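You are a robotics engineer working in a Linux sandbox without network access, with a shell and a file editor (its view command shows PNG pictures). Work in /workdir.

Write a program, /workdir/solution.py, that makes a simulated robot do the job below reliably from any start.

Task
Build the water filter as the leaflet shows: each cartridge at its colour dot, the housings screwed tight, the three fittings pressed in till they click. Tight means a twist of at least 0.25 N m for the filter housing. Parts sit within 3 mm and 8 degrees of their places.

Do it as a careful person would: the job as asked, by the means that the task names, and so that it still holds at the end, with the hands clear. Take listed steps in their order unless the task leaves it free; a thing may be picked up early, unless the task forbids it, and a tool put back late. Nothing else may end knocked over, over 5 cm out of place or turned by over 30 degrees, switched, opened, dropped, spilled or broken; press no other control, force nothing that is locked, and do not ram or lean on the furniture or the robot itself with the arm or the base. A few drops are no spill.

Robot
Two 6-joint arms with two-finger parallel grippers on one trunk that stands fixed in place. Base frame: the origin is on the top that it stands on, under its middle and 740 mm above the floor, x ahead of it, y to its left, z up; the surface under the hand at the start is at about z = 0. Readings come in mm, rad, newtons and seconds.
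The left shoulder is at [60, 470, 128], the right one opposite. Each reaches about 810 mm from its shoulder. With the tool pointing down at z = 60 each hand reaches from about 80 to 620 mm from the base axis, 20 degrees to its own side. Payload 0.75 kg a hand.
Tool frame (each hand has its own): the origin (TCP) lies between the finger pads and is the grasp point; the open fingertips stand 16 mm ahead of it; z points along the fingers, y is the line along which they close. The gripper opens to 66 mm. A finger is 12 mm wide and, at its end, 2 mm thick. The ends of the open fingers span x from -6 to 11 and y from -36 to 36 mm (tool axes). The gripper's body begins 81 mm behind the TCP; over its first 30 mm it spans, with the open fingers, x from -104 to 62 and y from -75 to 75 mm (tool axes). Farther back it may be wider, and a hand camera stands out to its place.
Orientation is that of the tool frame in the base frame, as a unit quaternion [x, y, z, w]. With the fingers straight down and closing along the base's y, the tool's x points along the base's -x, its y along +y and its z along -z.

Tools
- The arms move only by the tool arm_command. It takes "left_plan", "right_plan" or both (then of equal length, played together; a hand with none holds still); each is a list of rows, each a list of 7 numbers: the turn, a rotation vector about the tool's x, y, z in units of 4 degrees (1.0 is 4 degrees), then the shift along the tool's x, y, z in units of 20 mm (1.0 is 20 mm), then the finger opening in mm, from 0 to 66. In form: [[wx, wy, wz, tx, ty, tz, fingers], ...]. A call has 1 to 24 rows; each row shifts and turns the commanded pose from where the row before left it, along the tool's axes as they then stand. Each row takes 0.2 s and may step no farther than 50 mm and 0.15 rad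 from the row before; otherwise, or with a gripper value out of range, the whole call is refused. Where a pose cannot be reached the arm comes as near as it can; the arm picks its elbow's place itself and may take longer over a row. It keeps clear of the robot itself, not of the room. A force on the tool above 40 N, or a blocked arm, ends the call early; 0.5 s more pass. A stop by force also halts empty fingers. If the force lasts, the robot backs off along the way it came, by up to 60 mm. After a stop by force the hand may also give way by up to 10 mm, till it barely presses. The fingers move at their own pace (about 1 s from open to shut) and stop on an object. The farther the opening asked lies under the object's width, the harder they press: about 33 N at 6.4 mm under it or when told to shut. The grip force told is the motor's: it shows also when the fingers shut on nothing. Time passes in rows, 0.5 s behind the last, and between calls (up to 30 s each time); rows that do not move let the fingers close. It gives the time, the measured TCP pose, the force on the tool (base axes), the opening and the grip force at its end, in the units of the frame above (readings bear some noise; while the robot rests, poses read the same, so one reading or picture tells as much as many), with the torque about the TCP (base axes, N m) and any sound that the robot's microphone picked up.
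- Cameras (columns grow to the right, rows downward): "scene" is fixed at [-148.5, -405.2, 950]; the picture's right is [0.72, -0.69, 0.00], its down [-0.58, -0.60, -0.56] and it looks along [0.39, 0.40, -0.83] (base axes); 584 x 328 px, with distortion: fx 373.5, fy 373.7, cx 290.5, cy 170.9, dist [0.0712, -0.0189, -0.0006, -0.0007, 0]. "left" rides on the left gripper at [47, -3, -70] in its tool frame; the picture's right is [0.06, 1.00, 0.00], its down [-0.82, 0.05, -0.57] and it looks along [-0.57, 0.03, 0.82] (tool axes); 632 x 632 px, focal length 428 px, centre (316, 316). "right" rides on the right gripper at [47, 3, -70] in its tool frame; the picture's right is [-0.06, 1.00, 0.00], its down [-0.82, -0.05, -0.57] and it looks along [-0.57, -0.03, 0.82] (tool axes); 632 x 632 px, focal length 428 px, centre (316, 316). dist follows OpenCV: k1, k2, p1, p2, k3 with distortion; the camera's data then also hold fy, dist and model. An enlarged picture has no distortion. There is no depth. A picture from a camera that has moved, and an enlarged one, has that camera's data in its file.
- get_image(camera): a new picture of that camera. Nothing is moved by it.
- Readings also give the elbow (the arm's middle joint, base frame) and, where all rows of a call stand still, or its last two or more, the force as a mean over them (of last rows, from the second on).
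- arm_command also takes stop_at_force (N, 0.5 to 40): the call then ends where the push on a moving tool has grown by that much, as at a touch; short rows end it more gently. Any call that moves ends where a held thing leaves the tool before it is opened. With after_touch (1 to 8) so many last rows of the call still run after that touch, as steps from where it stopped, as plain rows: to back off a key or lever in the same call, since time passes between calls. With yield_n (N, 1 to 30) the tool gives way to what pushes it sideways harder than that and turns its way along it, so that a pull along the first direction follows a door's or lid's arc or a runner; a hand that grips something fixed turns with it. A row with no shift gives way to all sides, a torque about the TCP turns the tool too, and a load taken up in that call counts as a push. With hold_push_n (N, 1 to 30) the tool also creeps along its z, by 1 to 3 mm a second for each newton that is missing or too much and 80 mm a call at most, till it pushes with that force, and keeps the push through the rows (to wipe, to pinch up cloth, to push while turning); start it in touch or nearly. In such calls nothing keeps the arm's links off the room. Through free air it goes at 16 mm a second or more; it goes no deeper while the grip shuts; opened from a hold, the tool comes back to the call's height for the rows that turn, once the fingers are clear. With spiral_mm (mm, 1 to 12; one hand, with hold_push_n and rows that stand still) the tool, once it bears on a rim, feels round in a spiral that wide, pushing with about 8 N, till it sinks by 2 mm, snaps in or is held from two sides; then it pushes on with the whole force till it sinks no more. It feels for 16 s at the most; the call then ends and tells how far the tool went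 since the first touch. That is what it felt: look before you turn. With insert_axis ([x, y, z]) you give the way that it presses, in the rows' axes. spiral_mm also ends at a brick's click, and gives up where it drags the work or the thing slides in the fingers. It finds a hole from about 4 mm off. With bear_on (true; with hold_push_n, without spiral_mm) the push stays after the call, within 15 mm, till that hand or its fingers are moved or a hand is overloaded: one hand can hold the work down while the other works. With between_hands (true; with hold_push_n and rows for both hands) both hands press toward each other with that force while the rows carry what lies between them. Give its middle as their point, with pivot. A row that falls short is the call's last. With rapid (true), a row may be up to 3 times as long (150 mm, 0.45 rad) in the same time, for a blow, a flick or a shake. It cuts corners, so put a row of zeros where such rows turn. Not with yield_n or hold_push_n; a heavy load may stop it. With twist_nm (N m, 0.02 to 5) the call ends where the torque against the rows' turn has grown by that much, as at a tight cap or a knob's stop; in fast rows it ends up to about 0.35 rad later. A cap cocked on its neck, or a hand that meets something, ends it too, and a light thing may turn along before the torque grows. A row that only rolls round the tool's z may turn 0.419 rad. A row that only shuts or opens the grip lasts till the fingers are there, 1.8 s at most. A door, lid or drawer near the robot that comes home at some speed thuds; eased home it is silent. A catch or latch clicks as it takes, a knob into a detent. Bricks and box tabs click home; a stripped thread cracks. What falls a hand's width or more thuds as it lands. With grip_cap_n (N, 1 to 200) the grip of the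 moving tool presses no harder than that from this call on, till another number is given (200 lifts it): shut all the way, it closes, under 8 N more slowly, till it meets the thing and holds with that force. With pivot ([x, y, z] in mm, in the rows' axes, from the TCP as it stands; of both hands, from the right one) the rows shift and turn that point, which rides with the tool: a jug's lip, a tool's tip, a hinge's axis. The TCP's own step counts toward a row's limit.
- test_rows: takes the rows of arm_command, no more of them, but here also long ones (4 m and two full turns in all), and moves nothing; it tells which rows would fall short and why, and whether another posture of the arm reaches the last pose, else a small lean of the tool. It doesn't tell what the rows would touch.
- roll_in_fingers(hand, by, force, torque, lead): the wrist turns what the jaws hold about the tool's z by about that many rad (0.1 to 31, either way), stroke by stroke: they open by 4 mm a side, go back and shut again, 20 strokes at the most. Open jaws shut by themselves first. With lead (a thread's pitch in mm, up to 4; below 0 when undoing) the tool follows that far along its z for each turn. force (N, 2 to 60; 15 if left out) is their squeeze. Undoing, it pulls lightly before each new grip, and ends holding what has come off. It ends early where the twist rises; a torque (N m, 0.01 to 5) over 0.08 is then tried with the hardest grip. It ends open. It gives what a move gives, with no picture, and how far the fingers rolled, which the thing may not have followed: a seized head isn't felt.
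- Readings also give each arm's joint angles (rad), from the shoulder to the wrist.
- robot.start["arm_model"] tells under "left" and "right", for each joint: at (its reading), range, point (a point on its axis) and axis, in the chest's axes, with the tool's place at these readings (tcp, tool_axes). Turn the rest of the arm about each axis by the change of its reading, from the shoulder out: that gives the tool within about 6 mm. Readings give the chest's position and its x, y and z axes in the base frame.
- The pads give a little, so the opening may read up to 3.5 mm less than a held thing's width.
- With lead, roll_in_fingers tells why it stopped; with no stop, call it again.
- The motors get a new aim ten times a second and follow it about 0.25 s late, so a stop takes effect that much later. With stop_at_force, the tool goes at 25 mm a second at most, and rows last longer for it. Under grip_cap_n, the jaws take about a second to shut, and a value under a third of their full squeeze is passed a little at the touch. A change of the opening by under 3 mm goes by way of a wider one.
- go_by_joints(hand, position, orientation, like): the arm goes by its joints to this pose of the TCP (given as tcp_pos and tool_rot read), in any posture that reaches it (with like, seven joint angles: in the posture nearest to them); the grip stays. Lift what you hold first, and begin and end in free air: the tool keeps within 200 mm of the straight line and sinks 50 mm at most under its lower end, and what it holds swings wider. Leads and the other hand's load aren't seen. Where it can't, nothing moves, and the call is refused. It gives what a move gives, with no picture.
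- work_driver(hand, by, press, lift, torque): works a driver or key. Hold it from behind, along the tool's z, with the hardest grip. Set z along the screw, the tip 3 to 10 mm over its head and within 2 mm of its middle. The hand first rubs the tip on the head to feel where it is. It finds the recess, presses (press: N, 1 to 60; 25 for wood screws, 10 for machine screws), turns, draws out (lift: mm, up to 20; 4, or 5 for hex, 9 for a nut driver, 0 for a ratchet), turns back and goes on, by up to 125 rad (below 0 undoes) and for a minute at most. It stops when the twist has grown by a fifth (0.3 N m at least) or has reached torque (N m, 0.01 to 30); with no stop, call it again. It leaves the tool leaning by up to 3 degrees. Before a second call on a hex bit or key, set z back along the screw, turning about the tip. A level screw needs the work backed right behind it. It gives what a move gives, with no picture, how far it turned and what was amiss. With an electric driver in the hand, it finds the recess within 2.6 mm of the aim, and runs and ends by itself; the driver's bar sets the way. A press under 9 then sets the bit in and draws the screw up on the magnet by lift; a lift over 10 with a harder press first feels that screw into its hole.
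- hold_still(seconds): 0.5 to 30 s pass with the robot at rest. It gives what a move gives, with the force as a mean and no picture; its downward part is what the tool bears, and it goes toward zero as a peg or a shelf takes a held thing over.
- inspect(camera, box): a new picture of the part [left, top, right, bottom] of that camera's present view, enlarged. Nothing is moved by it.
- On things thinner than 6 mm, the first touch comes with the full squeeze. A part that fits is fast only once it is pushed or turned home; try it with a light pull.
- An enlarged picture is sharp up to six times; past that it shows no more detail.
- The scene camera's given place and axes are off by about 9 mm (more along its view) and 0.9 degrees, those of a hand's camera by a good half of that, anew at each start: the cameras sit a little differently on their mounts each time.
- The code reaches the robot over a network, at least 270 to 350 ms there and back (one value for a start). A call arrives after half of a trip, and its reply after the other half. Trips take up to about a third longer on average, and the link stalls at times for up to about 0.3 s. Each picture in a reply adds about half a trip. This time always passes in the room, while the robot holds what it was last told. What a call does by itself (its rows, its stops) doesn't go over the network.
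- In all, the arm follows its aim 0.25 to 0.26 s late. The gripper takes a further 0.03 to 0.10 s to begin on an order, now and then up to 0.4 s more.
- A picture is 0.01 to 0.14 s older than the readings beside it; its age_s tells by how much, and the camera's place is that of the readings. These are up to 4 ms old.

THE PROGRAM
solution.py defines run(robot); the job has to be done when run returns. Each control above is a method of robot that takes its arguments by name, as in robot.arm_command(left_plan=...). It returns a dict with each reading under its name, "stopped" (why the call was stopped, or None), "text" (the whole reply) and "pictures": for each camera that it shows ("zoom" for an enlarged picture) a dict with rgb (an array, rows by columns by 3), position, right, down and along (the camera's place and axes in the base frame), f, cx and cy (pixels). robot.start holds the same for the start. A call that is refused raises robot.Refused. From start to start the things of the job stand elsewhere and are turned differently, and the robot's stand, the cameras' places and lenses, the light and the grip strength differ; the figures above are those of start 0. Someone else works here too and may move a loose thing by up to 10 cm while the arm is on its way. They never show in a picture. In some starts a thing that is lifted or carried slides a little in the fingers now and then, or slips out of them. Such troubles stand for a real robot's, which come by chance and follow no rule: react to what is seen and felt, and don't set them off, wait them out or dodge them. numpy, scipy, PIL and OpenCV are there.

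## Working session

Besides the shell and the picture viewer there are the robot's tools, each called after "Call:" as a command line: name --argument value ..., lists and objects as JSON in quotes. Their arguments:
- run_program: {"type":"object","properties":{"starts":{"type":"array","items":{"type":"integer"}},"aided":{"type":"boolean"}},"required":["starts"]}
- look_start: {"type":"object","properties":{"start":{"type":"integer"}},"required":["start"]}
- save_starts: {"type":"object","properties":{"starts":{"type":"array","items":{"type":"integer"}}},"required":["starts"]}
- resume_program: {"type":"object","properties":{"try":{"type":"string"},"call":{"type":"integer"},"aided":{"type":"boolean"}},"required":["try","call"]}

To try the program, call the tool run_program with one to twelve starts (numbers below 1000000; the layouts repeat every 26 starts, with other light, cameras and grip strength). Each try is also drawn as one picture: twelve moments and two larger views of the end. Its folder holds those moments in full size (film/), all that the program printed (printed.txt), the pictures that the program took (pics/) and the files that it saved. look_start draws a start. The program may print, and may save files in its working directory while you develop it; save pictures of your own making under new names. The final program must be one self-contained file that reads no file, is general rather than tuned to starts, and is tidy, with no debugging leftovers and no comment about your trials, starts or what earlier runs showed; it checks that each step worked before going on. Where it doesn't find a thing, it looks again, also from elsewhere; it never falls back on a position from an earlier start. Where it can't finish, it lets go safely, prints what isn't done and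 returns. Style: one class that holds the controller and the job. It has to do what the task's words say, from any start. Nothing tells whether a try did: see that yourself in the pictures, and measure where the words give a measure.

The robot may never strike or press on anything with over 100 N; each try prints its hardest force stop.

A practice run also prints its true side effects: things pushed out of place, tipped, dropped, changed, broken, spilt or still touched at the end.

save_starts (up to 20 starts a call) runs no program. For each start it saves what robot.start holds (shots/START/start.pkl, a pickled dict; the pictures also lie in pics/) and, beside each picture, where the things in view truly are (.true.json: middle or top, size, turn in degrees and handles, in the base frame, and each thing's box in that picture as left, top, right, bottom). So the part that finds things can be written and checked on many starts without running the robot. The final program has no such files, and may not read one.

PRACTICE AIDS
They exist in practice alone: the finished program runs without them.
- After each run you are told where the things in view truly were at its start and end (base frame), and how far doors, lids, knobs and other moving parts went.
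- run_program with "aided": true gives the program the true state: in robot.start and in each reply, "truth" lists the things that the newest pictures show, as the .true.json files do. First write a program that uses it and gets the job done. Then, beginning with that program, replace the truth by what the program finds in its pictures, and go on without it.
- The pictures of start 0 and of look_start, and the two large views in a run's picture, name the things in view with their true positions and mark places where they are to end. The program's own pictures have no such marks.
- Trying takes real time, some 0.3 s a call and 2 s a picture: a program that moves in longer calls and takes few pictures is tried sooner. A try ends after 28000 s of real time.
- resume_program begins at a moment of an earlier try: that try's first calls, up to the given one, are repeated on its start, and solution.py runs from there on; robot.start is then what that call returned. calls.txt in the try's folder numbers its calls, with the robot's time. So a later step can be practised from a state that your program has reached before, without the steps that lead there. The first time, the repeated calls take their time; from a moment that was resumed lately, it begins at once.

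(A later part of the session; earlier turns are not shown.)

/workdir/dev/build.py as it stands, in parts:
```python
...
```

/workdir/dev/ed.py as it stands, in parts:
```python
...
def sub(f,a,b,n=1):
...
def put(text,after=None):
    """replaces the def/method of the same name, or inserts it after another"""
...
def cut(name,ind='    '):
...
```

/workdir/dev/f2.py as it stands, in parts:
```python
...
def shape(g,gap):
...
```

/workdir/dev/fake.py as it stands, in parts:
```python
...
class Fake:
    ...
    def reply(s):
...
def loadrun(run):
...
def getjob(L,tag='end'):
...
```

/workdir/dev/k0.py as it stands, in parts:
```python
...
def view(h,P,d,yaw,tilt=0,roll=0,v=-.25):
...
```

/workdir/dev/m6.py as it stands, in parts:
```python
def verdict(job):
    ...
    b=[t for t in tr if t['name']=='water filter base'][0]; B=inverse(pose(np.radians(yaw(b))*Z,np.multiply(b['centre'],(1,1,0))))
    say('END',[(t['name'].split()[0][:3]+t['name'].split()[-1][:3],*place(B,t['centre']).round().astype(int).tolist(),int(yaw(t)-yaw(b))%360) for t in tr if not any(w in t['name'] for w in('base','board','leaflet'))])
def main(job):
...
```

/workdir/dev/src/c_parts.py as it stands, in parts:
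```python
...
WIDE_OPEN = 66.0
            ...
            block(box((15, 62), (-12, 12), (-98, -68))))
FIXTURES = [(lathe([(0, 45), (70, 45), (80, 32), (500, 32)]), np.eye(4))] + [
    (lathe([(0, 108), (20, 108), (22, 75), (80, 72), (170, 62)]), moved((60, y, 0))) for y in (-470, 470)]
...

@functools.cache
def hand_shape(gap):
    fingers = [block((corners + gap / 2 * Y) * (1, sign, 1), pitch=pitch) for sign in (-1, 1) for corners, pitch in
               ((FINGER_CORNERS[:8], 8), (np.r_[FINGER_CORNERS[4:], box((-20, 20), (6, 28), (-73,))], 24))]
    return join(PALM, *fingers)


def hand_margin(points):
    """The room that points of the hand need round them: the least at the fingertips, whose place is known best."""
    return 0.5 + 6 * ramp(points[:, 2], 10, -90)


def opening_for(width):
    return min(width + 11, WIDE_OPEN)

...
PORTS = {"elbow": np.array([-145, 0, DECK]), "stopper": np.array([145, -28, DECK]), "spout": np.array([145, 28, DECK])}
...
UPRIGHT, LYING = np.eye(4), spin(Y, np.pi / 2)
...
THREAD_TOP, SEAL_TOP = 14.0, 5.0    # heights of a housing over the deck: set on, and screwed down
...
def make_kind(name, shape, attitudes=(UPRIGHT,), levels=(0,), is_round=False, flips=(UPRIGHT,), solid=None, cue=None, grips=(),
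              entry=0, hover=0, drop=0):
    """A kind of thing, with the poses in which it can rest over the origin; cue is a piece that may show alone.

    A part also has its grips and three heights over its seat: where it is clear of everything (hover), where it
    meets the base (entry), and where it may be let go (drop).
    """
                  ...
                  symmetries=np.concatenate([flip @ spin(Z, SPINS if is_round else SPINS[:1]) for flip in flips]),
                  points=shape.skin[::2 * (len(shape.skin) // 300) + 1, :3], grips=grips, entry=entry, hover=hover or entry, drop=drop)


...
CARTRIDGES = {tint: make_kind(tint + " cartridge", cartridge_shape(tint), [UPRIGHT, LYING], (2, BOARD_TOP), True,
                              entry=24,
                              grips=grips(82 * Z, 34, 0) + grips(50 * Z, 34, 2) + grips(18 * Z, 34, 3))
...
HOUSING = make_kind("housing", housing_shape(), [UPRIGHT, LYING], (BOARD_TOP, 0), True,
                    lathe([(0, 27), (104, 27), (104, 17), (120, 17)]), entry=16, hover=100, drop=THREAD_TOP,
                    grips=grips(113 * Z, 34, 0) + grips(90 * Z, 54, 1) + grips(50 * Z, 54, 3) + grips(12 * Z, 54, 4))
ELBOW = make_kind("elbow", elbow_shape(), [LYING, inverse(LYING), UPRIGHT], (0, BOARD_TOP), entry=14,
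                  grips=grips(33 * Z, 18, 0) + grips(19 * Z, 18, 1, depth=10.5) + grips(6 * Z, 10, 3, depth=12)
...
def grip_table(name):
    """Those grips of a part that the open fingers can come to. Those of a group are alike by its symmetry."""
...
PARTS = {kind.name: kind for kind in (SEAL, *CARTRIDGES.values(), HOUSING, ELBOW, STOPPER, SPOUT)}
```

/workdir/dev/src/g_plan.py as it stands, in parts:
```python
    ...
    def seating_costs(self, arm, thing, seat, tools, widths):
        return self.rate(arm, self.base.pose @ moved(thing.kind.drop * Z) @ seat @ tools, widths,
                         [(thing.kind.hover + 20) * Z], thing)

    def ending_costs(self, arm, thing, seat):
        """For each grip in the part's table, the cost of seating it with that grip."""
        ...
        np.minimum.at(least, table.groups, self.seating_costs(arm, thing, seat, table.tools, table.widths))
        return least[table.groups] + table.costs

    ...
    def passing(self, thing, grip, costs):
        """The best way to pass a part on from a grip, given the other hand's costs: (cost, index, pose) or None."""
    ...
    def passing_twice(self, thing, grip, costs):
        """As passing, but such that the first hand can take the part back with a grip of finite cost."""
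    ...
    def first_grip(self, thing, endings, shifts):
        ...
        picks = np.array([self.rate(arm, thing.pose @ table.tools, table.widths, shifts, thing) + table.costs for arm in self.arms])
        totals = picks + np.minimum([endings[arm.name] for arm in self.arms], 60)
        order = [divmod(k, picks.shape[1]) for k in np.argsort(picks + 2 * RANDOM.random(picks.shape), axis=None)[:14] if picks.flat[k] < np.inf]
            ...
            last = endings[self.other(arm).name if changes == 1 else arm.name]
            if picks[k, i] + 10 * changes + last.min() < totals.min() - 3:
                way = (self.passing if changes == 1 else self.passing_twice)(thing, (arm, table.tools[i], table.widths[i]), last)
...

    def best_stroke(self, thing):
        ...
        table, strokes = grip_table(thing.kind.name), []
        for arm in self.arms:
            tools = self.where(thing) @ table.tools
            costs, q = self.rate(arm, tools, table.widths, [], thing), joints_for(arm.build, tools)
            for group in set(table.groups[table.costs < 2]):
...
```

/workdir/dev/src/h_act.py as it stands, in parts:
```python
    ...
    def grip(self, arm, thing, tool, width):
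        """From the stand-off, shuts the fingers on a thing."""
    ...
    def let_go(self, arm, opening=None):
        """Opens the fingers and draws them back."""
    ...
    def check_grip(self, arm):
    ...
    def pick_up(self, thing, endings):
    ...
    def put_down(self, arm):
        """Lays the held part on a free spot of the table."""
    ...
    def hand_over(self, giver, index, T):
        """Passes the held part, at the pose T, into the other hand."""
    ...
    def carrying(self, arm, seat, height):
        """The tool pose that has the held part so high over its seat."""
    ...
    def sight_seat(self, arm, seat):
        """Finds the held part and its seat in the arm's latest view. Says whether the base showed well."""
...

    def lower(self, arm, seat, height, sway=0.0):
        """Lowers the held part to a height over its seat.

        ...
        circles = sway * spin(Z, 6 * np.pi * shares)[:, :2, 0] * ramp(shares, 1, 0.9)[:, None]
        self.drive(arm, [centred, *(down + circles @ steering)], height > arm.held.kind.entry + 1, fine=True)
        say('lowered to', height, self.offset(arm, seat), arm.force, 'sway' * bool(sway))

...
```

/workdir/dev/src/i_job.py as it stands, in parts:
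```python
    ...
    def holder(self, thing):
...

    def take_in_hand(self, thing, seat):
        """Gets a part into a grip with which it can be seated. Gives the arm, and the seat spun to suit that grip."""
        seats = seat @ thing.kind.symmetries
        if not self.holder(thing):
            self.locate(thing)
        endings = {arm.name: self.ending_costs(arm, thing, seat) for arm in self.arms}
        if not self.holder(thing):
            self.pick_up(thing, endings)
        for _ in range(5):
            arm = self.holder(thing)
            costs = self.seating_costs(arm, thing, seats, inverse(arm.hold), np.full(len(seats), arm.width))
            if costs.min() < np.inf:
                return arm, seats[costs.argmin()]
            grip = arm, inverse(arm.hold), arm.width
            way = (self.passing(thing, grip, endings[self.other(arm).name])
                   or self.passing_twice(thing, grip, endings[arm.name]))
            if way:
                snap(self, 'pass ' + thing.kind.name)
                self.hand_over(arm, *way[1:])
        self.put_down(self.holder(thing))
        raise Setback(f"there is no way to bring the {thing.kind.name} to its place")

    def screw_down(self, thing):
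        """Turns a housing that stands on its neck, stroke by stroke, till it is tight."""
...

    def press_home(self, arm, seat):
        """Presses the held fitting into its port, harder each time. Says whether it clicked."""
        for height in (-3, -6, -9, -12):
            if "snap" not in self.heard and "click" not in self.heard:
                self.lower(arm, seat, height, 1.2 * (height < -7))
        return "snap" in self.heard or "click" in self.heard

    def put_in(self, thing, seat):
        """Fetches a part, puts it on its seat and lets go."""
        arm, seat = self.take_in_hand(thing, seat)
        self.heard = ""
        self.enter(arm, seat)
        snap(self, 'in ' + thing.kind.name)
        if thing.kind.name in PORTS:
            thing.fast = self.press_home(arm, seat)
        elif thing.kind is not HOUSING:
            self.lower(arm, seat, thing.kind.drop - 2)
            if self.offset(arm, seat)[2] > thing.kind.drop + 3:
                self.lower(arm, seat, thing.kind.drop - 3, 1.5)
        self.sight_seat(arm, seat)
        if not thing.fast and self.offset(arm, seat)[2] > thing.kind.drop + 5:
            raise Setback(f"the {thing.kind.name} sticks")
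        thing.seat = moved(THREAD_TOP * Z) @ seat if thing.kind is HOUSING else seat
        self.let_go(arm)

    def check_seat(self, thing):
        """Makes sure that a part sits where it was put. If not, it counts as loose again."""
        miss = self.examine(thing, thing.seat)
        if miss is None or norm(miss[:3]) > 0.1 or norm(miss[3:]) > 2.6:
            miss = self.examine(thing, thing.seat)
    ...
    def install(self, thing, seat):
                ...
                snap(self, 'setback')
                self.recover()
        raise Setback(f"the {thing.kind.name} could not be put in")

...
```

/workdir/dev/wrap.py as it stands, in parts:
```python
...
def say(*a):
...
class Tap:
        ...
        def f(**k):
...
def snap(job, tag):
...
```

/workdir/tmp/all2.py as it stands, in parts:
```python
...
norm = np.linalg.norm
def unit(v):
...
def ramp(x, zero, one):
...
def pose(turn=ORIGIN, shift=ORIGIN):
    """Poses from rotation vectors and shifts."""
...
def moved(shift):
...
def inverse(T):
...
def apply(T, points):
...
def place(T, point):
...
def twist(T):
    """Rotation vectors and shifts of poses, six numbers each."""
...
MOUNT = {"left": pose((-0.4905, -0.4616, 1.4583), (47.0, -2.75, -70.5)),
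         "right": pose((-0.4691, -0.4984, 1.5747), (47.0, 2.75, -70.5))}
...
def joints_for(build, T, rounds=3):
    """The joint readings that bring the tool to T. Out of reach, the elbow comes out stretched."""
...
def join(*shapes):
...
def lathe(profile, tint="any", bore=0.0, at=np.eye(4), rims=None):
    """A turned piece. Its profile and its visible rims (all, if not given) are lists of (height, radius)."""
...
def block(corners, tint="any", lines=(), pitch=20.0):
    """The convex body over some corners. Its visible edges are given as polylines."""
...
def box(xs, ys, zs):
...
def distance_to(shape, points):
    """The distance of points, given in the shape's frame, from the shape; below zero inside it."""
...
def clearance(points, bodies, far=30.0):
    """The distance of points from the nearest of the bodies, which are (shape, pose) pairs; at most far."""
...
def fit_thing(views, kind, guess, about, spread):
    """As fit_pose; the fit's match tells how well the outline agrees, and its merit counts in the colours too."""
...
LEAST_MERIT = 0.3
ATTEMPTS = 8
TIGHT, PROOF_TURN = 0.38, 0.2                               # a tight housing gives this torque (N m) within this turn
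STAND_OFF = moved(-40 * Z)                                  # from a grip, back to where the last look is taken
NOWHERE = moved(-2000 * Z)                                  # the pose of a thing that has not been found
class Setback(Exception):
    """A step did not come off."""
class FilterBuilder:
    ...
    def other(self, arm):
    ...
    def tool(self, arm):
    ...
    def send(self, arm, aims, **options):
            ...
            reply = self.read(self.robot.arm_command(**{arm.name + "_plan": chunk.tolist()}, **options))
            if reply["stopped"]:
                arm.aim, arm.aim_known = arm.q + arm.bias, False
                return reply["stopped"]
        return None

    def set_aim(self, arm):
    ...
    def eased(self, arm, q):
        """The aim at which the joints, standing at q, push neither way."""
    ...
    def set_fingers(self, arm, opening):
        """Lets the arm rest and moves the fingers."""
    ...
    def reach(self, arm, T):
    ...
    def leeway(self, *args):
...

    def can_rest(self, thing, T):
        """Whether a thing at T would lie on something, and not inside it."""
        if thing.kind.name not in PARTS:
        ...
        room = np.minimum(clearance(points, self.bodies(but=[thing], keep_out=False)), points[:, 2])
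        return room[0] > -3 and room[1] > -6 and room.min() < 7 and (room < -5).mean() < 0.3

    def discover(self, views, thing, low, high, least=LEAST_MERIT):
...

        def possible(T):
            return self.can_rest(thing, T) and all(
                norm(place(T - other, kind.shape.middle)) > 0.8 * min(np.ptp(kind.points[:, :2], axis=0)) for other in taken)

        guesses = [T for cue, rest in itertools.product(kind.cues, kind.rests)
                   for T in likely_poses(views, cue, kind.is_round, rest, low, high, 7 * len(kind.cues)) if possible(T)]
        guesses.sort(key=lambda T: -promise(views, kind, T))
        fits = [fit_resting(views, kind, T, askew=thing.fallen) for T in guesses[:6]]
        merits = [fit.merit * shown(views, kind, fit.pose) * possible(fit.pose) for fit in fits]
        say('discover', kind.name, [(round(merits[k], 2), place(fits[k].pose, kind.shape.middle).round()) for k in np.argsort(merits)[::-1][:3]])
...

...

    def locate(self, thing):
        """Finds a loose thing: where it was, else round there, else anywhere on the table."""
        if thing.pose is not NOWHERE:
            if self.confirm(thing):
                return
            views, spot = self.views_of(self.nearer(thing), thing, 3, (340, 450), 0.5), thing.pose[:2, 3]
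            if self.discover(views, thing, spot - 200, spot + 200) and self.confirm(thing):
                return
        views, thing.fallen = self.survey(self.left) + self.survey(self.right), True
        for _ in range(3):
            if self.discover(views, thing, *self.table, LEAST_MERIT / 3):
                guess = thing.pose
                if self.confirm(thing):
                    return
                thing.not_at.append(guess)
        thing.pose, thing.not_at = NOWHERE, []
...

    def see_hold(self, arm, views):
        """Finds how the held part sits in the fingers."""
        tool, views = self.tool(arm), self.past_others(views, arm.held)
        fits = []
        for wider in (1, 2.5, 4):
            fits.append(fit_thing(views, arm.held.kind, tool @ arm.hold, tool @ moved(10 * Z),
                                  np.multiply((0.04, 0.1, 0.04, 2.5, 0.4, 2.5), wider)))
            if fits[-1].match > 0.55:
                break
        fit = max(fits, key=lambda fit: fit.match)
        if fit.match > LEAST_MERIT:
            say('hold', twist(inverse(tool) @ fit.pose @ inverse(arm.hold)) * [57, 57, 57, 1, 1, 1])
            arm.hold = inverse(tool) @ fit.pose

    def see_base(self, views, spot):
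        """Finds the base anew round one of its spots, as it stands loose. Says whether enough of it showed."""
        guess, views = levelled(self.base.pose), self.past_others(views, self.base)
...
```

```bash
cd /workdir/dev; cat > t1.py <<'E'
from fake import *
L=loadrun('028_start38'); print([(i+1,c['name'],c['r']['heard']) for i,c in enumerate(L['calls']) if c['r'].get('heard')])
L=loadrun('028_start34'); print([(i+1,c['name'],c['r']['heard']) for i,c in enumerate(L['calls']) if c['r'].get('heard')])
E
python t1.py; W=110 ./ev 028_38 'fit#| base \[|gap |hold|offset|SNAP' | awk -F'[][]' '$2>=686 && $2<=720' | tail -6;  W=110 ./ev 028_34 ' base |offset|lowered' | awk -F'[][]' '$2>=860 && $2<=922' | grep -vE "grips|SNAP" | tail -30
```

```text
[705] lowered to 5 [-1.04 0.64 5.09] [0.2 0.8 -0.3] 
[706] robot: heard: snap
[707] lowered to -3 [-0.92 0.46 -0.22] [-0.3 1.3 1.5] 
[713] examined stopper [-0.09 -0.4 -0. 0.32 -0.19 0.07] 0.72 0.74
[718] grips [0 18] [190, 0] [0 18] 60.35
[718] pick right 26 cost 0.35 12.72 lean 27.56 [-30. 0. 45.]
[885] at grip [-0.14 -0.01 -0.29 0.02 0.89 -0.31]
[886] gap 25.00 of 26
[891] fit#260 spout m0.65 t0.61 q0.64 n169 [0.7 -0.1 -0.2] true-[5.9 -1.4 0.2]
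[891] hold [-0.11 0.57 0.59 0.2 -0.07 -0.06]
[893] fit#261 spout m0.36 t0.33 q0.29 n137 [0.4 -0.7 -0.5] true-[5.2 -0.9 1.1]
[893] fit#262 spout m0.51 t0.50 q0.35 n138 [0.8 2.7 -2.9] true-[4.9 -4.3 3.5]
[893] fit#263 spout m0.48 t0.49 q0.35 n134 [-0.9 -18.6 -12.5] true-[6.5 17. 13.1]
[893] hold [1.1 -1.46 0.8 -0.66 2.24 4.43]
[895] at grip [0. 0.04 -0.28 -0.67 0.69 0.07]
[896] gap 9.20 of 10
[901] fit#264 spout m0.35 t0.33 q0.34 n89 [0. -0.7 0.2] true-[5.3 0.1 0.7]
[901] fit#265 spout m0.30 t0.28 q0.30 n88 [0.2 -1.9 -0.6] true-[5.2 1.2 1.5]
[901] fit#266 spout m0.38 t0.36 q0.33 n108 [-4.7 -0.6 -3.5] true-[10.1 -0. 4.4]
[901] hold [3.47 2.24 0.15 -0.74 -2.77 4.81]
[912] fit#270 spout m0.38 t0.35 q0.29 n107 [-0.4 0.8 -0.3] true-[10.7 -1.6 4.1]
[912] fit#271 spout m0.37 t0.35 q0.27 n108 [-1.5 0.7 -2.9] true-[11.8 -1.5 6.8]
[912] fit#272 spout m0.37 t0.34 q0.27 n104 [-0.4 0.7 -0.8] true-[10.7 -1.5 4.7]
[912] hold [0.8 0.46 0.07 0.87 -1. 3.13]
[916] fit#275 spout m0.33 t0.31 q0.25 n108 [-0.2 0.9 0.2] true-[12.1 -1.7 6.7]
[916] fit#276 spout m0.46 t0.43 q0.39 n114 [-2.8 2.4 1.2] true-[14.7 -3.1 5.7]
[916] fit#277 spout m0.34 t0.32 q0.28 n107 [-0.3 1.8 -0.1] true-[12.3 -2.6 7.]
[916] hold [1.3 2.3 1.1 1.2 -1.74 0.02]
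[919] fit#280 spout m0.41 t0.39 q0.36 n121 [-1.4 2.9 2.] true-[15.3 -6.2 3.7]
[919] fit#281 spout m0.37 t0.35 q0.30 n115 [0.2 -0.6 0.1] true-[13.6 -2.7 5.5]
[919] fit#282 spout m0.38 t0.36 q0.30 n134 [4.6 -14.3 -24.9] true-[9.2 11. 30.6]
[919] hold [0.79 2.71 0.37 1.19 -0.2 -0.41]
[922] fit#285 spout m0.34 t0.34 q0.32 n119 [-0.3 0.3 0.2] true-[15.3 -7.1 3.9]
[922] fit#286 spout m0.37 t0.36 q0.34 n117 [-0.4 0.5 0.4] true-[15.4 -7.3 3.7]
[922] fit#287 spout m0.34 t0.33 q0.30 n120 [-0.4 0.2 0.2] true-[15.4 -7. 3.9]
[922] hold [0.23 -0.37 -0.62 0.87 0.36 -0.71]Traceback (most recent call last):
  File "/workdir/dev/t1.py", line 1, in <module>
    from fake import *
  File "/workdir/dev/fake.py", line 3, in <module>
    from lib import *
  File "/workdir/dev/lib.py", line 4, in <module>
    _src=''.join(open(f).read() for f in sorted(glob.glob('/workdir/dev/src/*.py'))); _f=f'/workdir/tmp/all{os.getpid()%4}.py'; open(_f,'w').write(_src); exec(compile(_src,_f,'exec'))
                                                                                                                                                          ~~~~^^^^^^^^^^^^^^^^^^^^^^^^^
  File "/workdir/tmp/all3.py", line 496, in <module>
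    HOUSING = make_kind("housing", housing_shape(), [UPRIGHT, LYING], (BOARD_TOP, 0), True,
                        lathe([(0, 27), (104, 27), (104, 17), (120, 17)]), entry=16, hover=100, drop=THREAD_TOP,
                        grips=grips(113 * Z, 34, 0) + grips(90 * Z, 54, 1) + grips(50 * Z, 54, 3) + grips(12 * Z, 54, 4))
  File "/workdir/tmp/all3.py", line 479, in make_kind
    symmetries=np.concatenate([flip @ spin(Z, SPINS if is_round else SPINS[:1]) for flip in flips]),
                                                                                            ^^^^^
TypeError: 'types.SimpleNamespace' object is not iterable
```

```bash
cd /workdir/dev; python - <<'E'
from ed import *
sub('c_',"                    lathe([(0, 27), (104, 27), (104, 17)","                    solid=lathe([(0, 27), (104, 27), (104, 17)")
E
python t1.py; python vf.py 520 028_34:261f,264f,270f
```

```text
[(622, 'arm_command', 'snap'), (696, 'arm_command', 'pop'), (706, 'arm_command', 'snap'), (761, 'arm_command', 'snap')]
[(669, 'arm_command', 'snap'), (867, 'arm_command', 'snap')]
```

View /workdir/tmp/a.png

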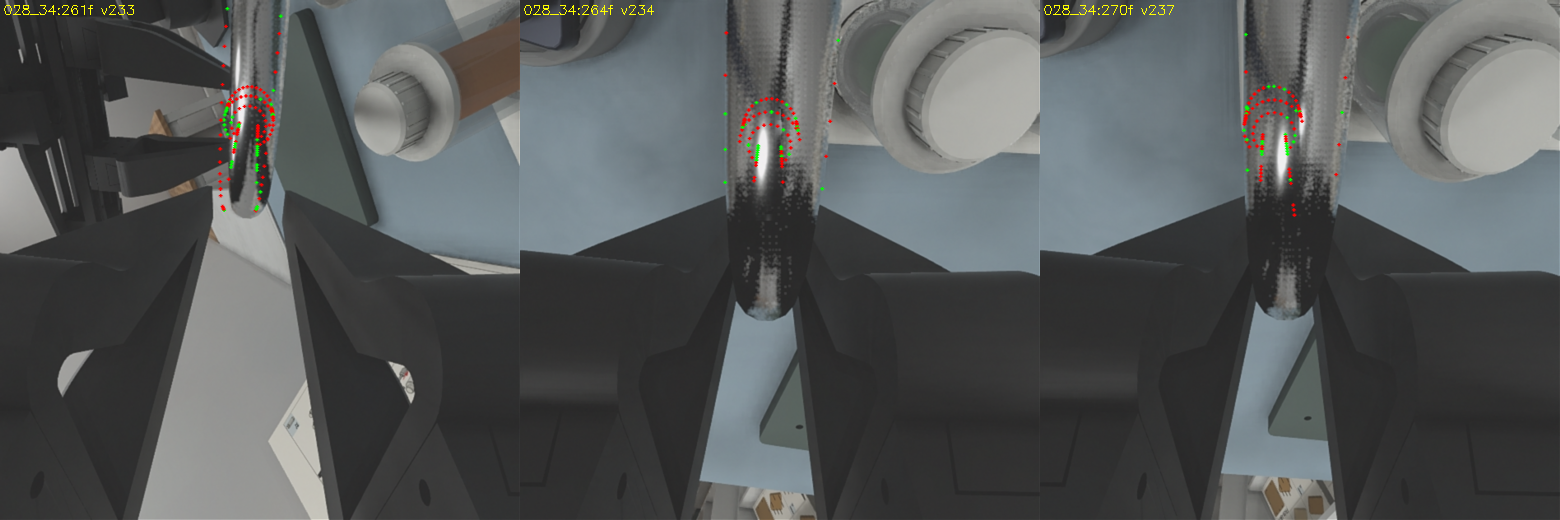

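```bash
cd /workdir/dev; W=110 ./ev 028_34 ' base |offset|lowered|SNAP|SETB' | awk -F'[][]' '$2>=947 && $2<=990' | grep -v "fit#.* m0.[0-3]" | head -14;  W=110 ./ev 028_29 ' base |SNAP|SETBACK the r' | grep -B9 -A1 "limit at 41"; cat > t1.py <<'E'
from fake import *
L=loadrun('028_start34'); k=[i for i,c in enumerate(L['calls']) if c['r'].get('stopped') and i>946][0]
for i in range(k-3,k+9):
    c=L['calls'][i]; r=c['r']
    if 'left_tcp_pos' in r: print(i+1,c['name'][:5],r['left_tcp_pos'],r['left_contact_force'],r['left_finger_gap'],(r['stopped'] or '')[8:50])
print([ (i,v['call']) for i,v in enumerate(L['views']) if v['call']>k-12])
E
python t1.py
```

```text
[950] discover spout [(0.24, array([158., -30., 84.])), (0.24, array([154., -13., 86.])), (0.23, array([102., 
[956] discover spout [(0.49, array([-42., -1., 17.])), (0.47, array([119., 20., 26.])), (0.35, array([48., -36
[963] discover spout [(0.3, array([-14., 48., 87.])), (0.25, array([-57., 20., 86.])), (0.17, array([-34., 53.
[964] robot: left hand out of reach, approached as far as the arm can: row 3 (row 3: the arm would meet the ro
[965] robot: left hand out of reach, approached as far as the arm can: row 3 (row 3: the arm is stretched; sho
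[967] robot: left hand out of reach, approached as far as the arm can: row 5 (row 5: the arm would meet the ro
[968] robot: left hand out of reach, approached as far as the arm can: row 6 (row 6: the arm would meet the ro
[969] robot: left hand out of reach, approached as far as the arm can: row 1 (row 1: the arm would meet the ro
[970] robot: left hand out of reach, approached as far as the arm can: row 11 (row 11: the arm is stretched; s
[972] robot: left hand out of reach, approached as far as the arm can: row 8 (row 8: the arm would meet the ro
[973] robot: left hand out of reach, approached as far as the arm can: row 1 (row 1: the arm would meet the ro
[974] robot: left hand out of reach, approached as far as the arm can: row 7 (row 7: joint 2 at its end (1 is 
[976] robot: left hand out of reach, approached as far as the arm can: row 1 (row 1: joint 2 at its end (1 is 
[977] robot: the left wrist leant on something, up to 19 N | stops so far: 1 | stopped in row 8 (left hand): t
974 arm_c [-149.7, -221.6, 12.9] [1.3, 2.6, 0.1] 21.2 
976 arm_c [-148.3, -224.5, 13.7] [0.6, 2.3, 0.6] 21.2 
977 arm_c [-84.4, -98.9, -129.4] [1.5, 2.3, 0.2] 21.2 in row 8 (left hand): the arm was blocked;
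978 arm_c [-91.7, -96.1, -117.2] [-4.3, -5.2, -15.4] 21.2 
979 arm_c [-94.0, -91.6, -115.1] [-3.9, -14.8, -24.2] 21.2 
980 arm_c [-93.5, -86.2, -115.9] [-3.6, -13.0, -22.4] 21.2 
981 arm_c [-93.7, -81.5, -116.4] [-3.1, -14.8, -25.1] 21.2 
982 arm_c [-93.9, -75.2, -116.9] [-4.0, -13.4, -24.1] 21.2 
983 arm_c [-93.7, -69.6, -117.7] [-3.2, -13.3, -24.4] 21.2 
984 arm_c [-93.6, -64.8, -118.2] [-3.9, -15.8, -27.7] 21.2 
985 go_by [-93.5, -60.0, -119.8] [-4.0, -2.6, -3.6] 21.2 
[(259, 966), (260, 971), (261, 975)]
```

```bash
cd /workdir/dev; cat > t1.py <<'E'
from fake import *
L=loadrun('028_start34')
for i in (961,963,964):
    c=L['calls'][i]; r=c['r']; print(i+1,c['args'],r['left_tcp_pos'],np.delete(r['left_joint angles'],2),c['aim']['left'],c['extra'][:420], [k for k in r if not k.startswith(('left','right','chest'))])
print(r['right_tcp_pos'],r['right_joint angles'])
E
python t1.py; grep -c "out of reach" ../runs/02[78]*/events.txt | grep -v ":0"; grep -hE "robot:" ../runs/02[78]*/events.txt | grep -vE "reach|torque grew|snap|force on" | cut -c1-120 | sed 's/^\[[0-9]*\] *//; s/[0-9]\+/N/g' | sort | uniq -c;  W=110 ./ev 028_29 ' base |SNAP|SETBACK the r|fit#' | grep -m1 -B9 "force on"
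```

```text
962 {'left_plan': 20} [-86.7, -19.7, 138.9] [ 2.06  0.75  0.83 -0.55  1.8  -1.09] [ 2.06  0.73  0.83 -0.55  1.79 -1.08]  ['stopped', 'clock', 'truth']
964 {'left_plan': 20} [-90.3, -16.5, 146.3] [ 2.06  0.73  0.83 -0.52  1.8  -1.05] [ 0.99 -0.05  1.22  0.48  1.92  1.42] left hand out of reach, approached as far as the arm can: row 3 (row 3: the arm would meet the robot's body; short by 14.0 mm and 0.07 rad) ['stopped', 'clock', 'truth']
965 {'left_plan': 19} [-92.3, -59.9, 143.0] [ 2.04  1.05  0.24 -0.62  1.99 -0.91] [ 0.99 -0.05  1.22  0.48  1.92  1.42] left hand out of reach, approached as far as the arm can: row 3 (row 3: the arm is stretched; short by 9.0 mm and 0.052 rad) ['stopped', 'clock', 'truth']
[348.1, -437.1, 394.6] [0.126, -0.318, 0.0, 1.361, -0.017, 1.751, 0.017]
../runs/028_start34/events.txt:16
      1 robot: heard: pop
      1 robot: heard: thud | stopped in row N (right hand): the held thing left the tool; the commanded pose is now the
      1 robot: stopped in row N (right hand): the held thing left the tool; the commanded pose is now the measured one
      8 robot: stops so far: N
    403 robot: stops so far: N, the hardest at N N
      1 robot: the left wrist leant on something, up to N N | stops so far: N | stopped in row N (left hand): the arm w
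[450] proof 0.05 [0.5 -2.6 6.] [0.09 0.01 0.43] 0.43
[451] proof 0.06 [-0.7 -1.5 7.1] [-0.11 0.23 0.48] 0.47
[458] examined housing [-0.15 -0.01 -0. -0.07 -0.18 -0.23] 0.70 0.70
[464] grips [0 411] [648, 672] [0 411] 1.79
[464] pick right 34 cost 0.10 1.79 lean 14.93 [0. 0. 45.]
[469] at grip [0.04 0.3 0.29 -0.07 -0.97 0.67]
[470] gap 32.80 of 34
[473] hold [-0.72 -7.61 -0.14 1.48 0.03 -3.26]
[473] offset [13.87 -4.65 127.4] tilt [-3.2 -7.1 -0.19]
[483] robot: stops so far: 1, the hardest at 41 N | stopped in row 12 (right hand): the force on the tool pass
```

```bash
cd /workdir/dev; W=100 ./ev 028_29 ' base |SNAP|SETBACK the r|stops so far: .,[^|]*$' | awk -F'[][]' '$2>=466 && $2<=500' | head -14; cat > t1.py <<'E'
from fake import *
L=loadrun('028_start29')
for i in (472,474,476,478,480,481,482):
    c=L['calls'][i]; r=c['r']; print(i+1,r.get('right_tcp_pos'),r.get('right_contact_force'),[(t['centre'],t['tilt']) for t in r.get('truth') or [] if t['name']=='filter housing' and t['centre'][2]>100])
k=[k for k,f in enumerate(L['fits']) if f['call']==473][0]; os.system(f'python vf.py 450 028_29:{k}f,{k+1}f')
E
python t1.py
```

```text
[467] fit#156 housing m0.83 t0.77 q0.70 n166 [0.2 -0.3 -0.4] true-[3.6 5. 0.5]
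[469] at grip [0.04 0.3 0.29 -0.07 -0.97 0.67]
[470] gap 32.80 of 34
[473] fit#157 housing m0.39 t0.44 q0.31 n110 [-1.5 -7.5 3.4] true-[1.3 9.4 -3.5]
[473] fit#158 housing m0.41 t0.43 q0.33 n160 [1.2 -2.5 -0.] true-[-1.4 4.4 -0.1]
[473] fit#159 housing m0.39 t0.42 q0.32 n194 [3.6 -1.9 -1.5] true-[-3.8 3.9 1.4]
[473] hold [-0.72 -7.61 -0.14 1.48 0.03 -3.26]
[473] offset [13.87 -4.65 127.4] tilt [-3.2 -7.1 -0.19]
[483] robot: stops so far: 1, the hardest at 41 N | stopped in row 12 (right hand): the force on the
[489] fit#163 housing m0.32 t0.41 q0.33 n98 [0.6 3.1 3.2] true-[-10.8 -3.3 -3.9]
[489] fit#164 housing m0.33 t0.42 q0.35 n98 [0.6 3.1 3.4] true-[-10.8 -3.3 -4.1]
[489] fit#165 housing m0.37 t0.44 q0.30 n106 [0.9 -1.2 -2.6] true-[-11.1 1. 1.8]
[489] hold [-1.46 -1. -0.25 0.2 0. 2.85]
[489] offset [8.05 -0.04 105.24] tilt [1.27 -3.15 -0.19]
473 None None [([326.0, 6.0, 211.0], 0)]
475 [322.9, 10.4, 272.8] [-2.1, -4.0, -2.8] [([326.0, 7.0, 212.0], 0)]
477 [322.7, 10.6, 272.9] [-1.1, -1.3, -1.4] [([326.0, 7.0, 212.0], 0)]
479 [322.7, 10.6, 272.9] [-1.2, -1.3, -0.5] [([326.0, 7.0, 212.0], 0)]
481 [321.3, 7.7, 258.5] [-1.4, -2.0, -2.9] [([326.0, 12.0, 198.0], 8)]
482 [324.1, 22.2, 246.7] [3.9, 8.2, 35.7] [([328.0, 22.0, 187.0], 2)]
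483 [323.3, 21.3, 247.2] [0.1, -0.6, 1.4] [([328.0, 20.0, 187.0], 3)]
```

View /workdir/tmp/a.png

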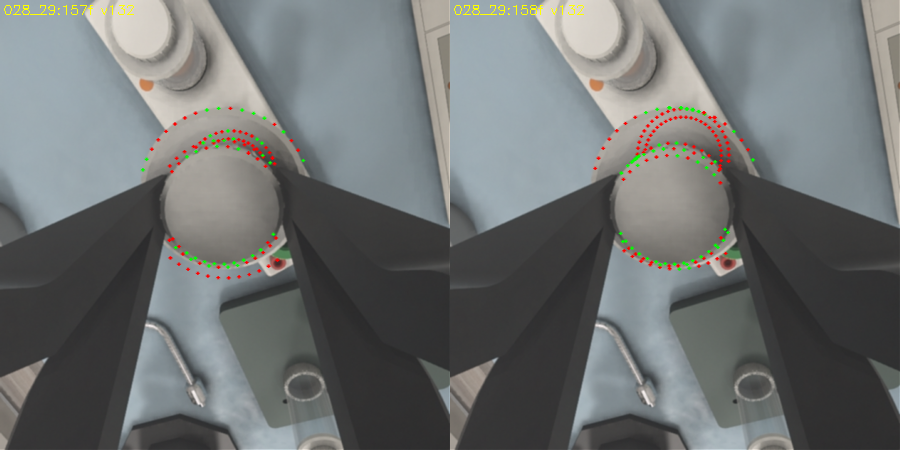

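```bash
cd /workdir/dev; python - <<'E'
from ed import *
put('''
def foot_in_view(kind, tool, width):
    """How much of a held part's lower end the hand's camera sees past the fingers and the rest of the part."""
    camera, foot = tool @ MOUNT["left"], kind.points[kind.points[:, 2] < 18]
    local = apply(inverse(camera), foot)
    rays = np.linspace(foot + 45 * unit(camera[:3, 3] - foot), camera[:3, 3], 40)[:-5]
    free = clearance(rays, [(kind.solid, UPRIGHT), (hand_shape(width), tool)], 3.0).min(0) > 1.5
    return (free & (abs(local[:, :2]).max(1) < 0.7 * local[:, 2])).mean()
''',after='make_kind')
E
cat > t1.py <<'E'
from fake import *
for n in ('seal','black cartridge','housing','stopper'):
    t=grip_table(n); k=PARTS[n]; o=[]
    for g in sorted(set(t.groups)):
        T=t.tools[t.groups==g][0]; w=t.widths[t.groups==g][0]; l=round(np.degrees(np.arctan2(T[2,0],-T[2,2])))
        if abs(l)<80: o.append(f"{round(place(T,(2.8,0,9))[2])}/{l}:{foot_in_view(k,T,w):.1f}")
    print(n,*o)
for n in('elbow','spout'):
    t=grip_table(n); f=np.array([foot_in_view(PARTS[n],T,w) for T,w in zip(t.tools,t.widths) if T[2,2]<-0.2]); print(n,np.histogram(f,5,(0,1))[0])
import collections; D=collections.defaultdict(list)
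for r in glob.glob('/workdir/runs/02[78]*'):
    L=loadrun(os.path.basename(r)); ev={int(e.split('#')[1].split()[0]):e for e in L['events'] if 'fit#' in e}; last=None
    for i,f in enumerate(L['fits']):
        if 'sight_seat' in f['by'] and 'see_hold' in f['by'] and f['call']!=last:
            last=f['call']; v=L['views'][f['views'][0]]; s=foot_in_view(PARTS[f['kind']],inverse(f['guess'])@v['tool'],round(v['gap']+1))
            D[f['kind'].split()[-1],round(s*5)/5].append(float(ev[i].split(' t')[1][:4]))
for k in sorted(D): print(k,len(D[k]),np.percentile(D[k],(0,10,50)),end='; ')
E
python t1.py
```

```text
seal 4/-45:0.7 4/-30:0.8 4/-15:0.9 4/0:1.0 4/15:1.0 4/30:1.0 4/45:0.9 8/0:1.0
black cartridge 82/-75:0.0 82/-60:0.0 82/-45:0.1 82/-30:0.4 82/-15:0.6 82/0:0.4 82/15:0.0 82/30:0.0 82/45:0.1 82/60:0.4 82/75:0.6 50/-75:0.6 50/-60:0.8 50/-45:1.0 50/-30:0.9 50/-15:0.6 50/0:0.5 50/15:0.1 50/30:0.0 50/45:0.1 50/60:0.5 50/75:0.7 18/-75:0.8 18/-60:0.9 18/-45:1.0 18/-30:1.0 18/45:0.2 18/60:0.6 18/75:0.9
housing 113/-75:0.0 113/0:0.2 113/15:0.0 113/60:0.2 90/-75:0.0 90/-60:0.0 90/-45:0.0 90/-30:0.1 90/-15:0.2 90/0:0.2 90/15:0.0 90/30:0.0 90/45:0.0 90/60:0.2 90/75:0.5 50/-75:0.3 50/-60:0.5 50/-45:0.6 50/-30:0.6 50/-15:0.5 50/0:0.3 50/15:0.0 50/30:0.0 50/45:0.0 50/60:0.3 50/75:0.5 12/-75:0.5 12/-60:0.4 12/-45:0.4 12/60:0.2 12/75:0.3
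stopper 23/-75:1.0 24/-60:1.0 24/-45:1.0 24/-30:1.0 24/-15:1.0 24/0:1.0 24/15:1.0 24/30:1.0 24/45:1.0 24/60:1.0 23/75:1.0
elbow [ 15   5  15  18 279]
spout [104  15  45  23 209]
('cartridge', 0.0) 59 [0.72 0.76 0.81]; ('cartridge', 0.4) 89 [0.75 0.81 0.87]; ('cartridge', 0.6) 4 [0.85 0.86 0.88]; ('elbow', 1.0) 52 [0.6 0.7 0.8]; ('housing', 0.0) 91 [0.17 0.34 0.62]; ('housing', 0.2) 33 [0.45 0.58 0.65]; ('seal', 1.0) 184 [0.58 0.65 0.74]; ('spout', 0.0) 6 [0.27 0.29 0.34]; ('spout', 0.2) 3 [0.6  0.62 0.71]; ('spout', 0.4) 7 [0.66 0.67 0.76]; ('spout', 1.0) 35 [0.61 0.65 0.67]; ('stopper', 1.0) 51 [0.63 0.74 0.81]; 
```

```bash
cd /workdir/dev; W=100 ./ev 028_44 ' base |fit#|gap|SNAP set' | grep -B3 -A1 SETB | head -20; cat > t1.py <<'E'
from fake import *
L=loadrun('028_start44')
for s in [s for s in L['snaps'] if s[1]=='setback']:
    job=getjob(L,s[0]); a=job.left; print(s[0],a.q,job.tool(a)[:3,3],a.held and a.held.kind.name,job.leeway(a,a.q,a.gap,job.bodies(a),job.load(a),2),job.right.q)
E
python t1.py
```

```text
[730] at grip [-0.01 0.08 0.32 0.24 0.17 1.71]
[732] SNAP pass spout
[736] hold [-0.3 2.82 0.07 -1.15 -0.06 -1.]
[736] SETBACK there is no free way for the left arm
[736] SNAP pass spout
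[739] hold [0.83 0.17 -0.08 0.18 0.13 0.04]
[739] SETBACK there is no free way for the left arm
[739] SNAP pass spout
[742] hold [-1.25 0.1 0.04 0.11 -0.23 0.03]
[742] SETBACK there is no free way for the left arm
[751] grips [0 44] [17, 27] [0 44] 60.40
736 [ 0.1  -0.3   1.35  0.    1.75  0.  ] [349.83 442.9  390.48] None [40.] [ 1.15 -0.14  1.84  0.13  0.75 -0.71]
739 [ 0.1  -0.3   1.35  0.    1.75  0.  ] [349.84 442.99 390.48] None [40.] [ 1.2   0.64  1.07 -0.73  1.06  0.08]
742 [ 0.1  -0.3   1.35  0.    1.74  0.  ] [349.94 443.09 390.46] None [40.] [ 0.96  0.55  0.94  0.22  1.35 -1.88]
```

```bash
cd /workdir/dev; cat > t1.py <<'E'
from fake import *
L=loadrun('028_start44'); job=getjob(L,732); th=job.right.held; a=job.right; b=job.left; tb=grip_table('spout')
E={x.name:job.ending_costs(x,th,job.steps[0][1]) for x in job.arms}; grip=a,inverse(a.hold),a.width
for _ in range(3):
    c,i,T=job.passing(th,grip,E['left']) or job.passing_twice(th,grip,E['right'])
    a.q=job.reach(a,T@grip[1]); g=job.reach(b,T@tb.tools[i]@STAND_OFF)
    print(i,twist(tb.tools[i]),g,[job.leeway(b,g,21,B,None,2) for B in (job.bodies(b),job.bodies(but=[th]),job.arm_bodies(a,a.q,25))])
E
python t1.py
```

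```text
860 [ -2.08   2.08   0.27  -0.    -0.4  117.32] [ 1.34  0.23  1.45  0.29  0.66 -1.29] [array([5.41]), array([32.84]), array([40.])]
860 [ -2.08   2.08   0.27  -0.    -0.4  117.32] [ 1.78 -0.21  2.08 -1.2   1.08 -0.2 ] [array([5.41]), array([20.15]), array([40.])]
860 [ -2.08   2.08   0.27  -0.    -0.4  117.32] [ 1.48  0.01  1.46 -0.47  1.13 -0.72] [array([5.41]), array([10.73]), array([40.])]
```

```bash
cd /workdir/dev; python - <<'E'
from ed import *
sub('e_','''            if reply["stopped"]:
                arm.aim, arm.aim_known = arm.q + arm.bias, False
                return reply["stopped"]
        return None
''','''            stopped = reply["stopped"] or ("fell short" if "out of reach" in reply["text"] else None)
            if stopped:
                break
        else:
            stopped = "went astray" if abs(self.eased(arm, arm.q) - arm.aim).max() > 0.2 else None
        if stopped:
            arm.aim, arm.aim_known = arm.q + arm.bias, False
        return stopped
''')
sub('c_',"FIXTURES = [(lathe([(0, 45), (70, 45), (80, 32), (500, 32)]), np.eye(4))] + [","TRUNK = join(lathe([(-20, 48), (70, 48), (80, 40), (500, 40)]), block(box((-300, -30), (-90, 90), (-20, 700)), pitch=500))\nFIXTURES = [(TRUNK, np.eye(4))] + [")
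cut('foot_in_view','')
put('''
def blind_cost(kind, tool, width):
    """The cost of seating a part with a grip in which its lower end is hidden from the hand's camera."""
    camera, foot = tool @ MOUNT["left"], kind.points[kind.points[:, 2] < 18]
    local = apply(inverse(camera), foot)
    rays = np.linspace(foot + 45 * unit(camera[:3, 3] - foot), camera[:3, 3], 40)[:-5]
    free = clearance(rays, [(kind.solid, UPRIGHT), (hand_shape(width), tool)], 3.0).min(0) > 1.5
    share = (free & (abs(local[:, :2]).max(1) < 0.7 * local[:, 2])).mean()
    return 6 * ramp(share, 0.2, 0) if kind.is_round else 3 * (1 - share) if share > 0.25 else np.inf
''',after='make_kind')
put('''
@functools.cache
def grip_table(name):
    """Those grips of a part that the open fingers can come to. Those of a group are alike by its symmetry."""
    kind, rows, backs = PARTS[name], [], np.array([0, 6, 13, 21, 30, 45, 62, 80, 100])
    for group, row in enumerate(kind.grips):
        swept = apply(row.tools[:, None] @ moved(-np.outer(backs, Z)), hand_shape(min(row.width + 7, WIDE_OPEN)).skin[:, :3])
        room = clearance(swept, [(kind.solid, UPRIGHT)], 12.0).min(2) - 9 * ramp(backs, 30, 90)
        between = distance_to(hand_shape(row.width), apply(inverse(row.tools), kind.shape.skin[:, :3])).min(1)
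        for tool in row.tools[(room.min(1) > 1) & (between > -0.5)]:
            entry = row.width, row.cost, blind_cost(kind, tool, row.width), group if kind.is_round else len(rows)
            rows += [(flip @ tool, *entry) for flip in kind.flips]
    return Record(**dict(zip(("tools", "widths", "costs", "blind_costs", "groups"), map(np.array, zip(*rows)))))
''')
sub('g_',"return least[table.groups] + table.costs","return least[table.groups] + table.costs + table.blind_costs")
sub('g_',"np.minimum([endings[arm.name] for arm in self.arms], 60)","np.minimum([endings[arm.name] for arm in self.arms], 6 * PASSING_COST)")
sub('g_',"10 * changes","PASSING_COST * changes",2)
sub('e_',"ATTEMPTS = 8\n","ATTEMPTS = 8\nPASSING_COST = 10\n")
put('''
    def take_in_hand(self, thing, seat):
        """Gets a part into a grip with which it can be seated. Gives the arm, and the seat turned to suit that grip."""
        seats = seat @ thing.kind.symmetries
        if not self.holder(thing):
            self.locate(thing)
        endings = {arm.name: self.ending_costs(arm, thing, seat) for arm in self.arms}
        if not self.holder(thing):
            self.pick_up(thing, endings)
        for passes in range(4):
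            arm = self.holder(thing)
            grip = _, tool, width = arm, inverse(arm.hold), arm.width
            costs = self.seating_costs(arm, thing, seats, tool, np.full(len(seats), width)) + blind_cost(thing.kind, tool, width)
            way = self.passing(thing, grip, endings[self.other(arm).name]) if costs.min() > PASSING_COST else None
            if costs.min() < (way[0] + PASSING_COST * (1 + passes) if way else np.inf):
                return arm, seats[costs.argmin()]
            way = way or self.passing_twice(thing, grip, endings[arm.name])
            if way:
                snap(self, 'pass ' + thing.kind.name)
                self.hand_over(arm, *way[1:])
        self.put_down(self.holder(thing))
        raise Setback(f"there is no way to bring the {thing.kind.name} to its place")
''')
put('''
    def see_hold(self, arm, views):
        """Finds how the held part sits in the fingers. Says whether it showed well."""
        tool, views = self.tool(arm), self.past_others(views, arm.held)
        best, least = None, 0.42
        for wider in (1, 2.5, 4, 4):
            spread = np.multiply((0.04, 0.1, 0.04, 2.5, 0.4 if views[0] is arm.view else 2, 2.5), wider)
            fit = fit_thing(views, arm.held.kind, tool @ arm.hold, tool @ moved(10 * Z), spread)
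            best, least = fit if fit.match > least else best, max(least, fit.match + 0.05, 0.5)
            if wider > 1 and least > 0.63:
                break
        if best:
            say('hold', twist(inverse(tool) @ best.pose @ inverse(arm.hold)) * [57, 57, 57, 1, 1, 1])
            arm.hold = inverse(tool) @ best.pose
        return bool(best)
''')
sub('h_','def lower(self, arm, seat, height, sway=0.0):','def lower(self, arm, seat, height, sway=0.0, free=False):')
sub('h_',"height > arm.held.kind.entry + 1, fine=True","free, fine=True")
put('''
    def hover(self, arm, seat):
        """Brings the held part over its seat and finds both in one view."""
        for _ in range(2):
            self.park(self.other(arm))
            self.travel(arm, self.reach(arm, self.carrying(arm, seat, arm.held.kind.rims[0] + 20)))
            snap(self, 'hover ' + arm.held.kind.name)
            self.look(arm)
            if self.sight_seat(arm, seat) or _:
                return
            self.park(arm)
            self.find_base(seat[:3, 3], self.other(arm))
''',after='lower')
put('''
    def hover(self, arm, seat):
        """Brings the held part over its seat and looks at both. Says whether the base showed well."""
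        self.park(self.other(arm))
        self.travel(arm, self.reach(arm, self.carrying(arm, seat, arm.held.kind.rims[0] + 20)))
        snap(self, 'hover ' + arm.held.kind.name)
        self.look(arm)
        return self.sight_seat(arm, seat)
''')
put('''
    def enter(self, arm, seat, rim):
        """Brings the held part a little way past the height at which it may catch on a rim."""
        kind = arm.held.kind
        for _ in range(3):
            self.settle(arm, self.carrying(arm, seat, rim + 12), arm.hold[:3, 3])
            self.lower(arm, seat, rim + 7, free=True)
            self.sight_seat(arm, seat)
            if self.skew(arm, seat) > 0.06 or norm(self.offset(arm, seat)[:2]) > 4:
                continue
            self.lower(arm, seat, rim + 3, free=True)
            for sway in (0, 1.2, 2.0):
                self.lower(arm, seat, max(rim - 9, kind.drop - 4), sway)
                self.sight_seat(arm, seat)
                offset, skew = self.offset(arm, seat), self.skew(arm, seat)
                if offset[2] < max(rim - 5, kind.drop + 1) and norm(offset[:2]) < 3 and skew < 0.1:
                    return
                self.slide(arm, moved(3 * Z) @ self.tool(arm), free=False)
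                if skew > 0.12:
                    break
            self.slide(arm, moved(17 * Z) @ self.tool(arm), 6, free=False)
        raise Setback(f"the {kind.name} does not go in")
''')
put('''
    def press_home(self, arm, seat):
        """Presses the held fitting into its port, harder each time. Says whether it clicked."""
        for height, sway in ((-3, 0), (-6, 0), (2, 0), (-7, 1.2), (-11, 1.2)):
            if "snap" not in self.heard:
                self.lower(arm, seat, height, sway)
        return "snap" in self.heard
''')
put('''
    def put_in(self, thing, seat):
        """Fetches a part, puts it on its seat and lets go."""
        kind, (arm, seat) = thing.kind, self.take_in_hand(thing, seat)
        if not self.hover(arm, seat):
            self.find_base(seat[:3, 3], self.other(arm))
            self.hover(arm, seat)
        for rim in kind.rims:
            self.heard = ""
            self.enter(arm, seat, rim)
        snap(self, 'in ' + kind.name)
        clicked = kind.name in PORTS and self.press_home(arm, seat)
        if kind.name not in PORTS and kind is not HOUSING:
            self.lower(arm, seat, kind.drop - 2)
            if self.offset(arm, seat)[2] > kind.drop + 3:
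                self.lower(arm, seat, kind.drop - 3, 1.5)
        self.sight_seat(arm, seat)
        if not clicked and (not -4 < self.offset(arm, seat)[2] < kind.drop + 5 or self.skew(arm, seat) > 0.15):
            raise Setback(f"the {kind.name} sticks")
        thing.seat, thing.fast = moved(THREAD_TOP * Z) @ seat if kind is HOUSING else seat, clicked
        self.let_go(arm)
''')
put('''
    def recover(self, arm):
        """After a setback, notes what a hand has lost and draws it away from the work."""
        with contextlib.suppress(Setback):
            if arm.held:
                self.check_grip(arm)
        with contextlib.suppress(Setback):
            if not arm.held and arm.opening == 0:
                self.set_fingers(arm, opening_for(arm.gap))
            for _ in range(7):
                ways = [self.tool(arm), moved(20 * Z) @ self.tool(arm)] + [self.tool(arm) @ moved(-20 * Z)] * (not arm.held)
                rooms = self.leeway(arm, joints_for(arm.build, np.array(ways)), arm.gap, self.bodies(arm), self.load(arm), 2)
                if rooms[0] > 8:
                    break
                self.slide(arm, ways[1 + rooms[1:].argmax()], 6, free=False)
''')
sub('i_',"                self.recover()\n","                for arm in self.arms:\n                    self.recover(arm)\n")
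sub('c_',"entry=0, hover=0, drop=0)","rims=(), drop=0)")
sub('c_',"entry=entry, hover=hover or entry,","rims=rims,")
sub('c_','''    A part also has its grips and three heights over its seat: where it is clear of everything (hover), where it
    meets the base (entry), and where it may be let go (drop).''','''    A part also has its grips, the heights over its seat at which it may catch on its way down (rims), and the one
    at which it may be let go (drop).''')
sub('c_',"entry=16, hover=100,","rims=(100, 16),");sub('c_',"entry=16,","rims=(16,),");sub('c_',"entry=24,","rims=(24,),");sub('c_',"entry=14,","rims=(14,),",3)
sub('g_',"thing.kind.hover","thing.kind.rims[0]")
sub('f_',"def can_rest(self, thing, T):","def can_rest(self, thing, T, slack):")
sub('f_',"and not inside it.","and not inside it by more than the share slack.")
sub('f_',"(room < -5).mean() < 0.3","(room < -5).mean() < slack")
sub('f_',"def possible(T):\n            return self.can_rest(thing, T)","def possible(T, slack):\n            return self.can_rest(thing, T, slack)")
sub('f_',"if possible(T)]","if possible(T, 0.3)]");sub('f_',"possible(fit.pose)","possible(fit.pose, 0.18)")
put('''
    def track_down(self, thing, views, low, high):
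        """Looks closely at the likeliest places of a thing in some views, one by one. Says whether it was found."""
        for _ in range(3):
            if not self.discover(views, thing, low, high, LEAST_MERIT / 2):
                break
            guess = thing.pose
            if self.confirm(thing):
                return True
            thing.not_at.append(guess)
        return False
''',after='confirm')
put('''
    def locate(self, thing):
        """Finds a loose thing: where it was, else round there, else anywhere on the table."""
        if thing.pose is not NOWHERE:
            if self.confirm(thing):
                return
            views, spot = self.views_of(self.nearer(thing), thing, 3, (340, 450), 0.5), thing.pose[:2, 3]
            if self.track_down(thing, views, spot - 200, spot + 200):
                return
            thing.not_at = []
        thing.fallen = True
        if not self.track_down(thing, self.survey(self.left) + self.survey(self.right), *self.table):
            thing.pose, thing.not_at = NOWHERE, []
            raise Setback(f"the {thing.kind.name} is nowhere to be seen")
''')
E
sed -i "s/if not any(w in t\['name'\] for w in('base','board','leaflet'))/if 'yaw' in t and not any(w in t['name'] for w in('base','board','leaflet'))/" m6.py
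python build.py m6.py; python lint.py; cat > t1.py <<'E'
from fake import *
for n in PARTS: t0=time.time(); t=grip_table(n); print(n,len(t.tools),(t.blind_costs<9).sum(),f'{time.time()-t0:.0f}s',end='; ')
L=loadrun('028_start51'); job=getjob(L,'setback'); a=job.left; th=a.held; t0=time.time()
E={x.name:job.ending_costs(x,th,job.steps[0][1]) for x in job.arms}; print(job.passing(th,(a,inverse(a.hold),a.width),E['right']),time.time()-t0)
E
python t1.py
```

```text
1955 lines
seal 384 384 1s; orange cartridge 1536 1536 4s; black cartridge 1536 1536 3s; green cartridge 1536 1536 3s; housing 1464 1464 4s; elbow 1118 1003 4s; stopper 840 840 2s; spout 1044 587 3s; (0.5358788556611795, 145, array([[  0.49,  -0.45,  -0.75, 272.21],
       [  0.5 ,  -0.57,   0.66,  37.02],
       [ -0.72,  -0.69,  -0.05, 196.79],
       [  0.  ,   0.  ,   0.  ,   1.  ]])) 0.22841954231262207
```

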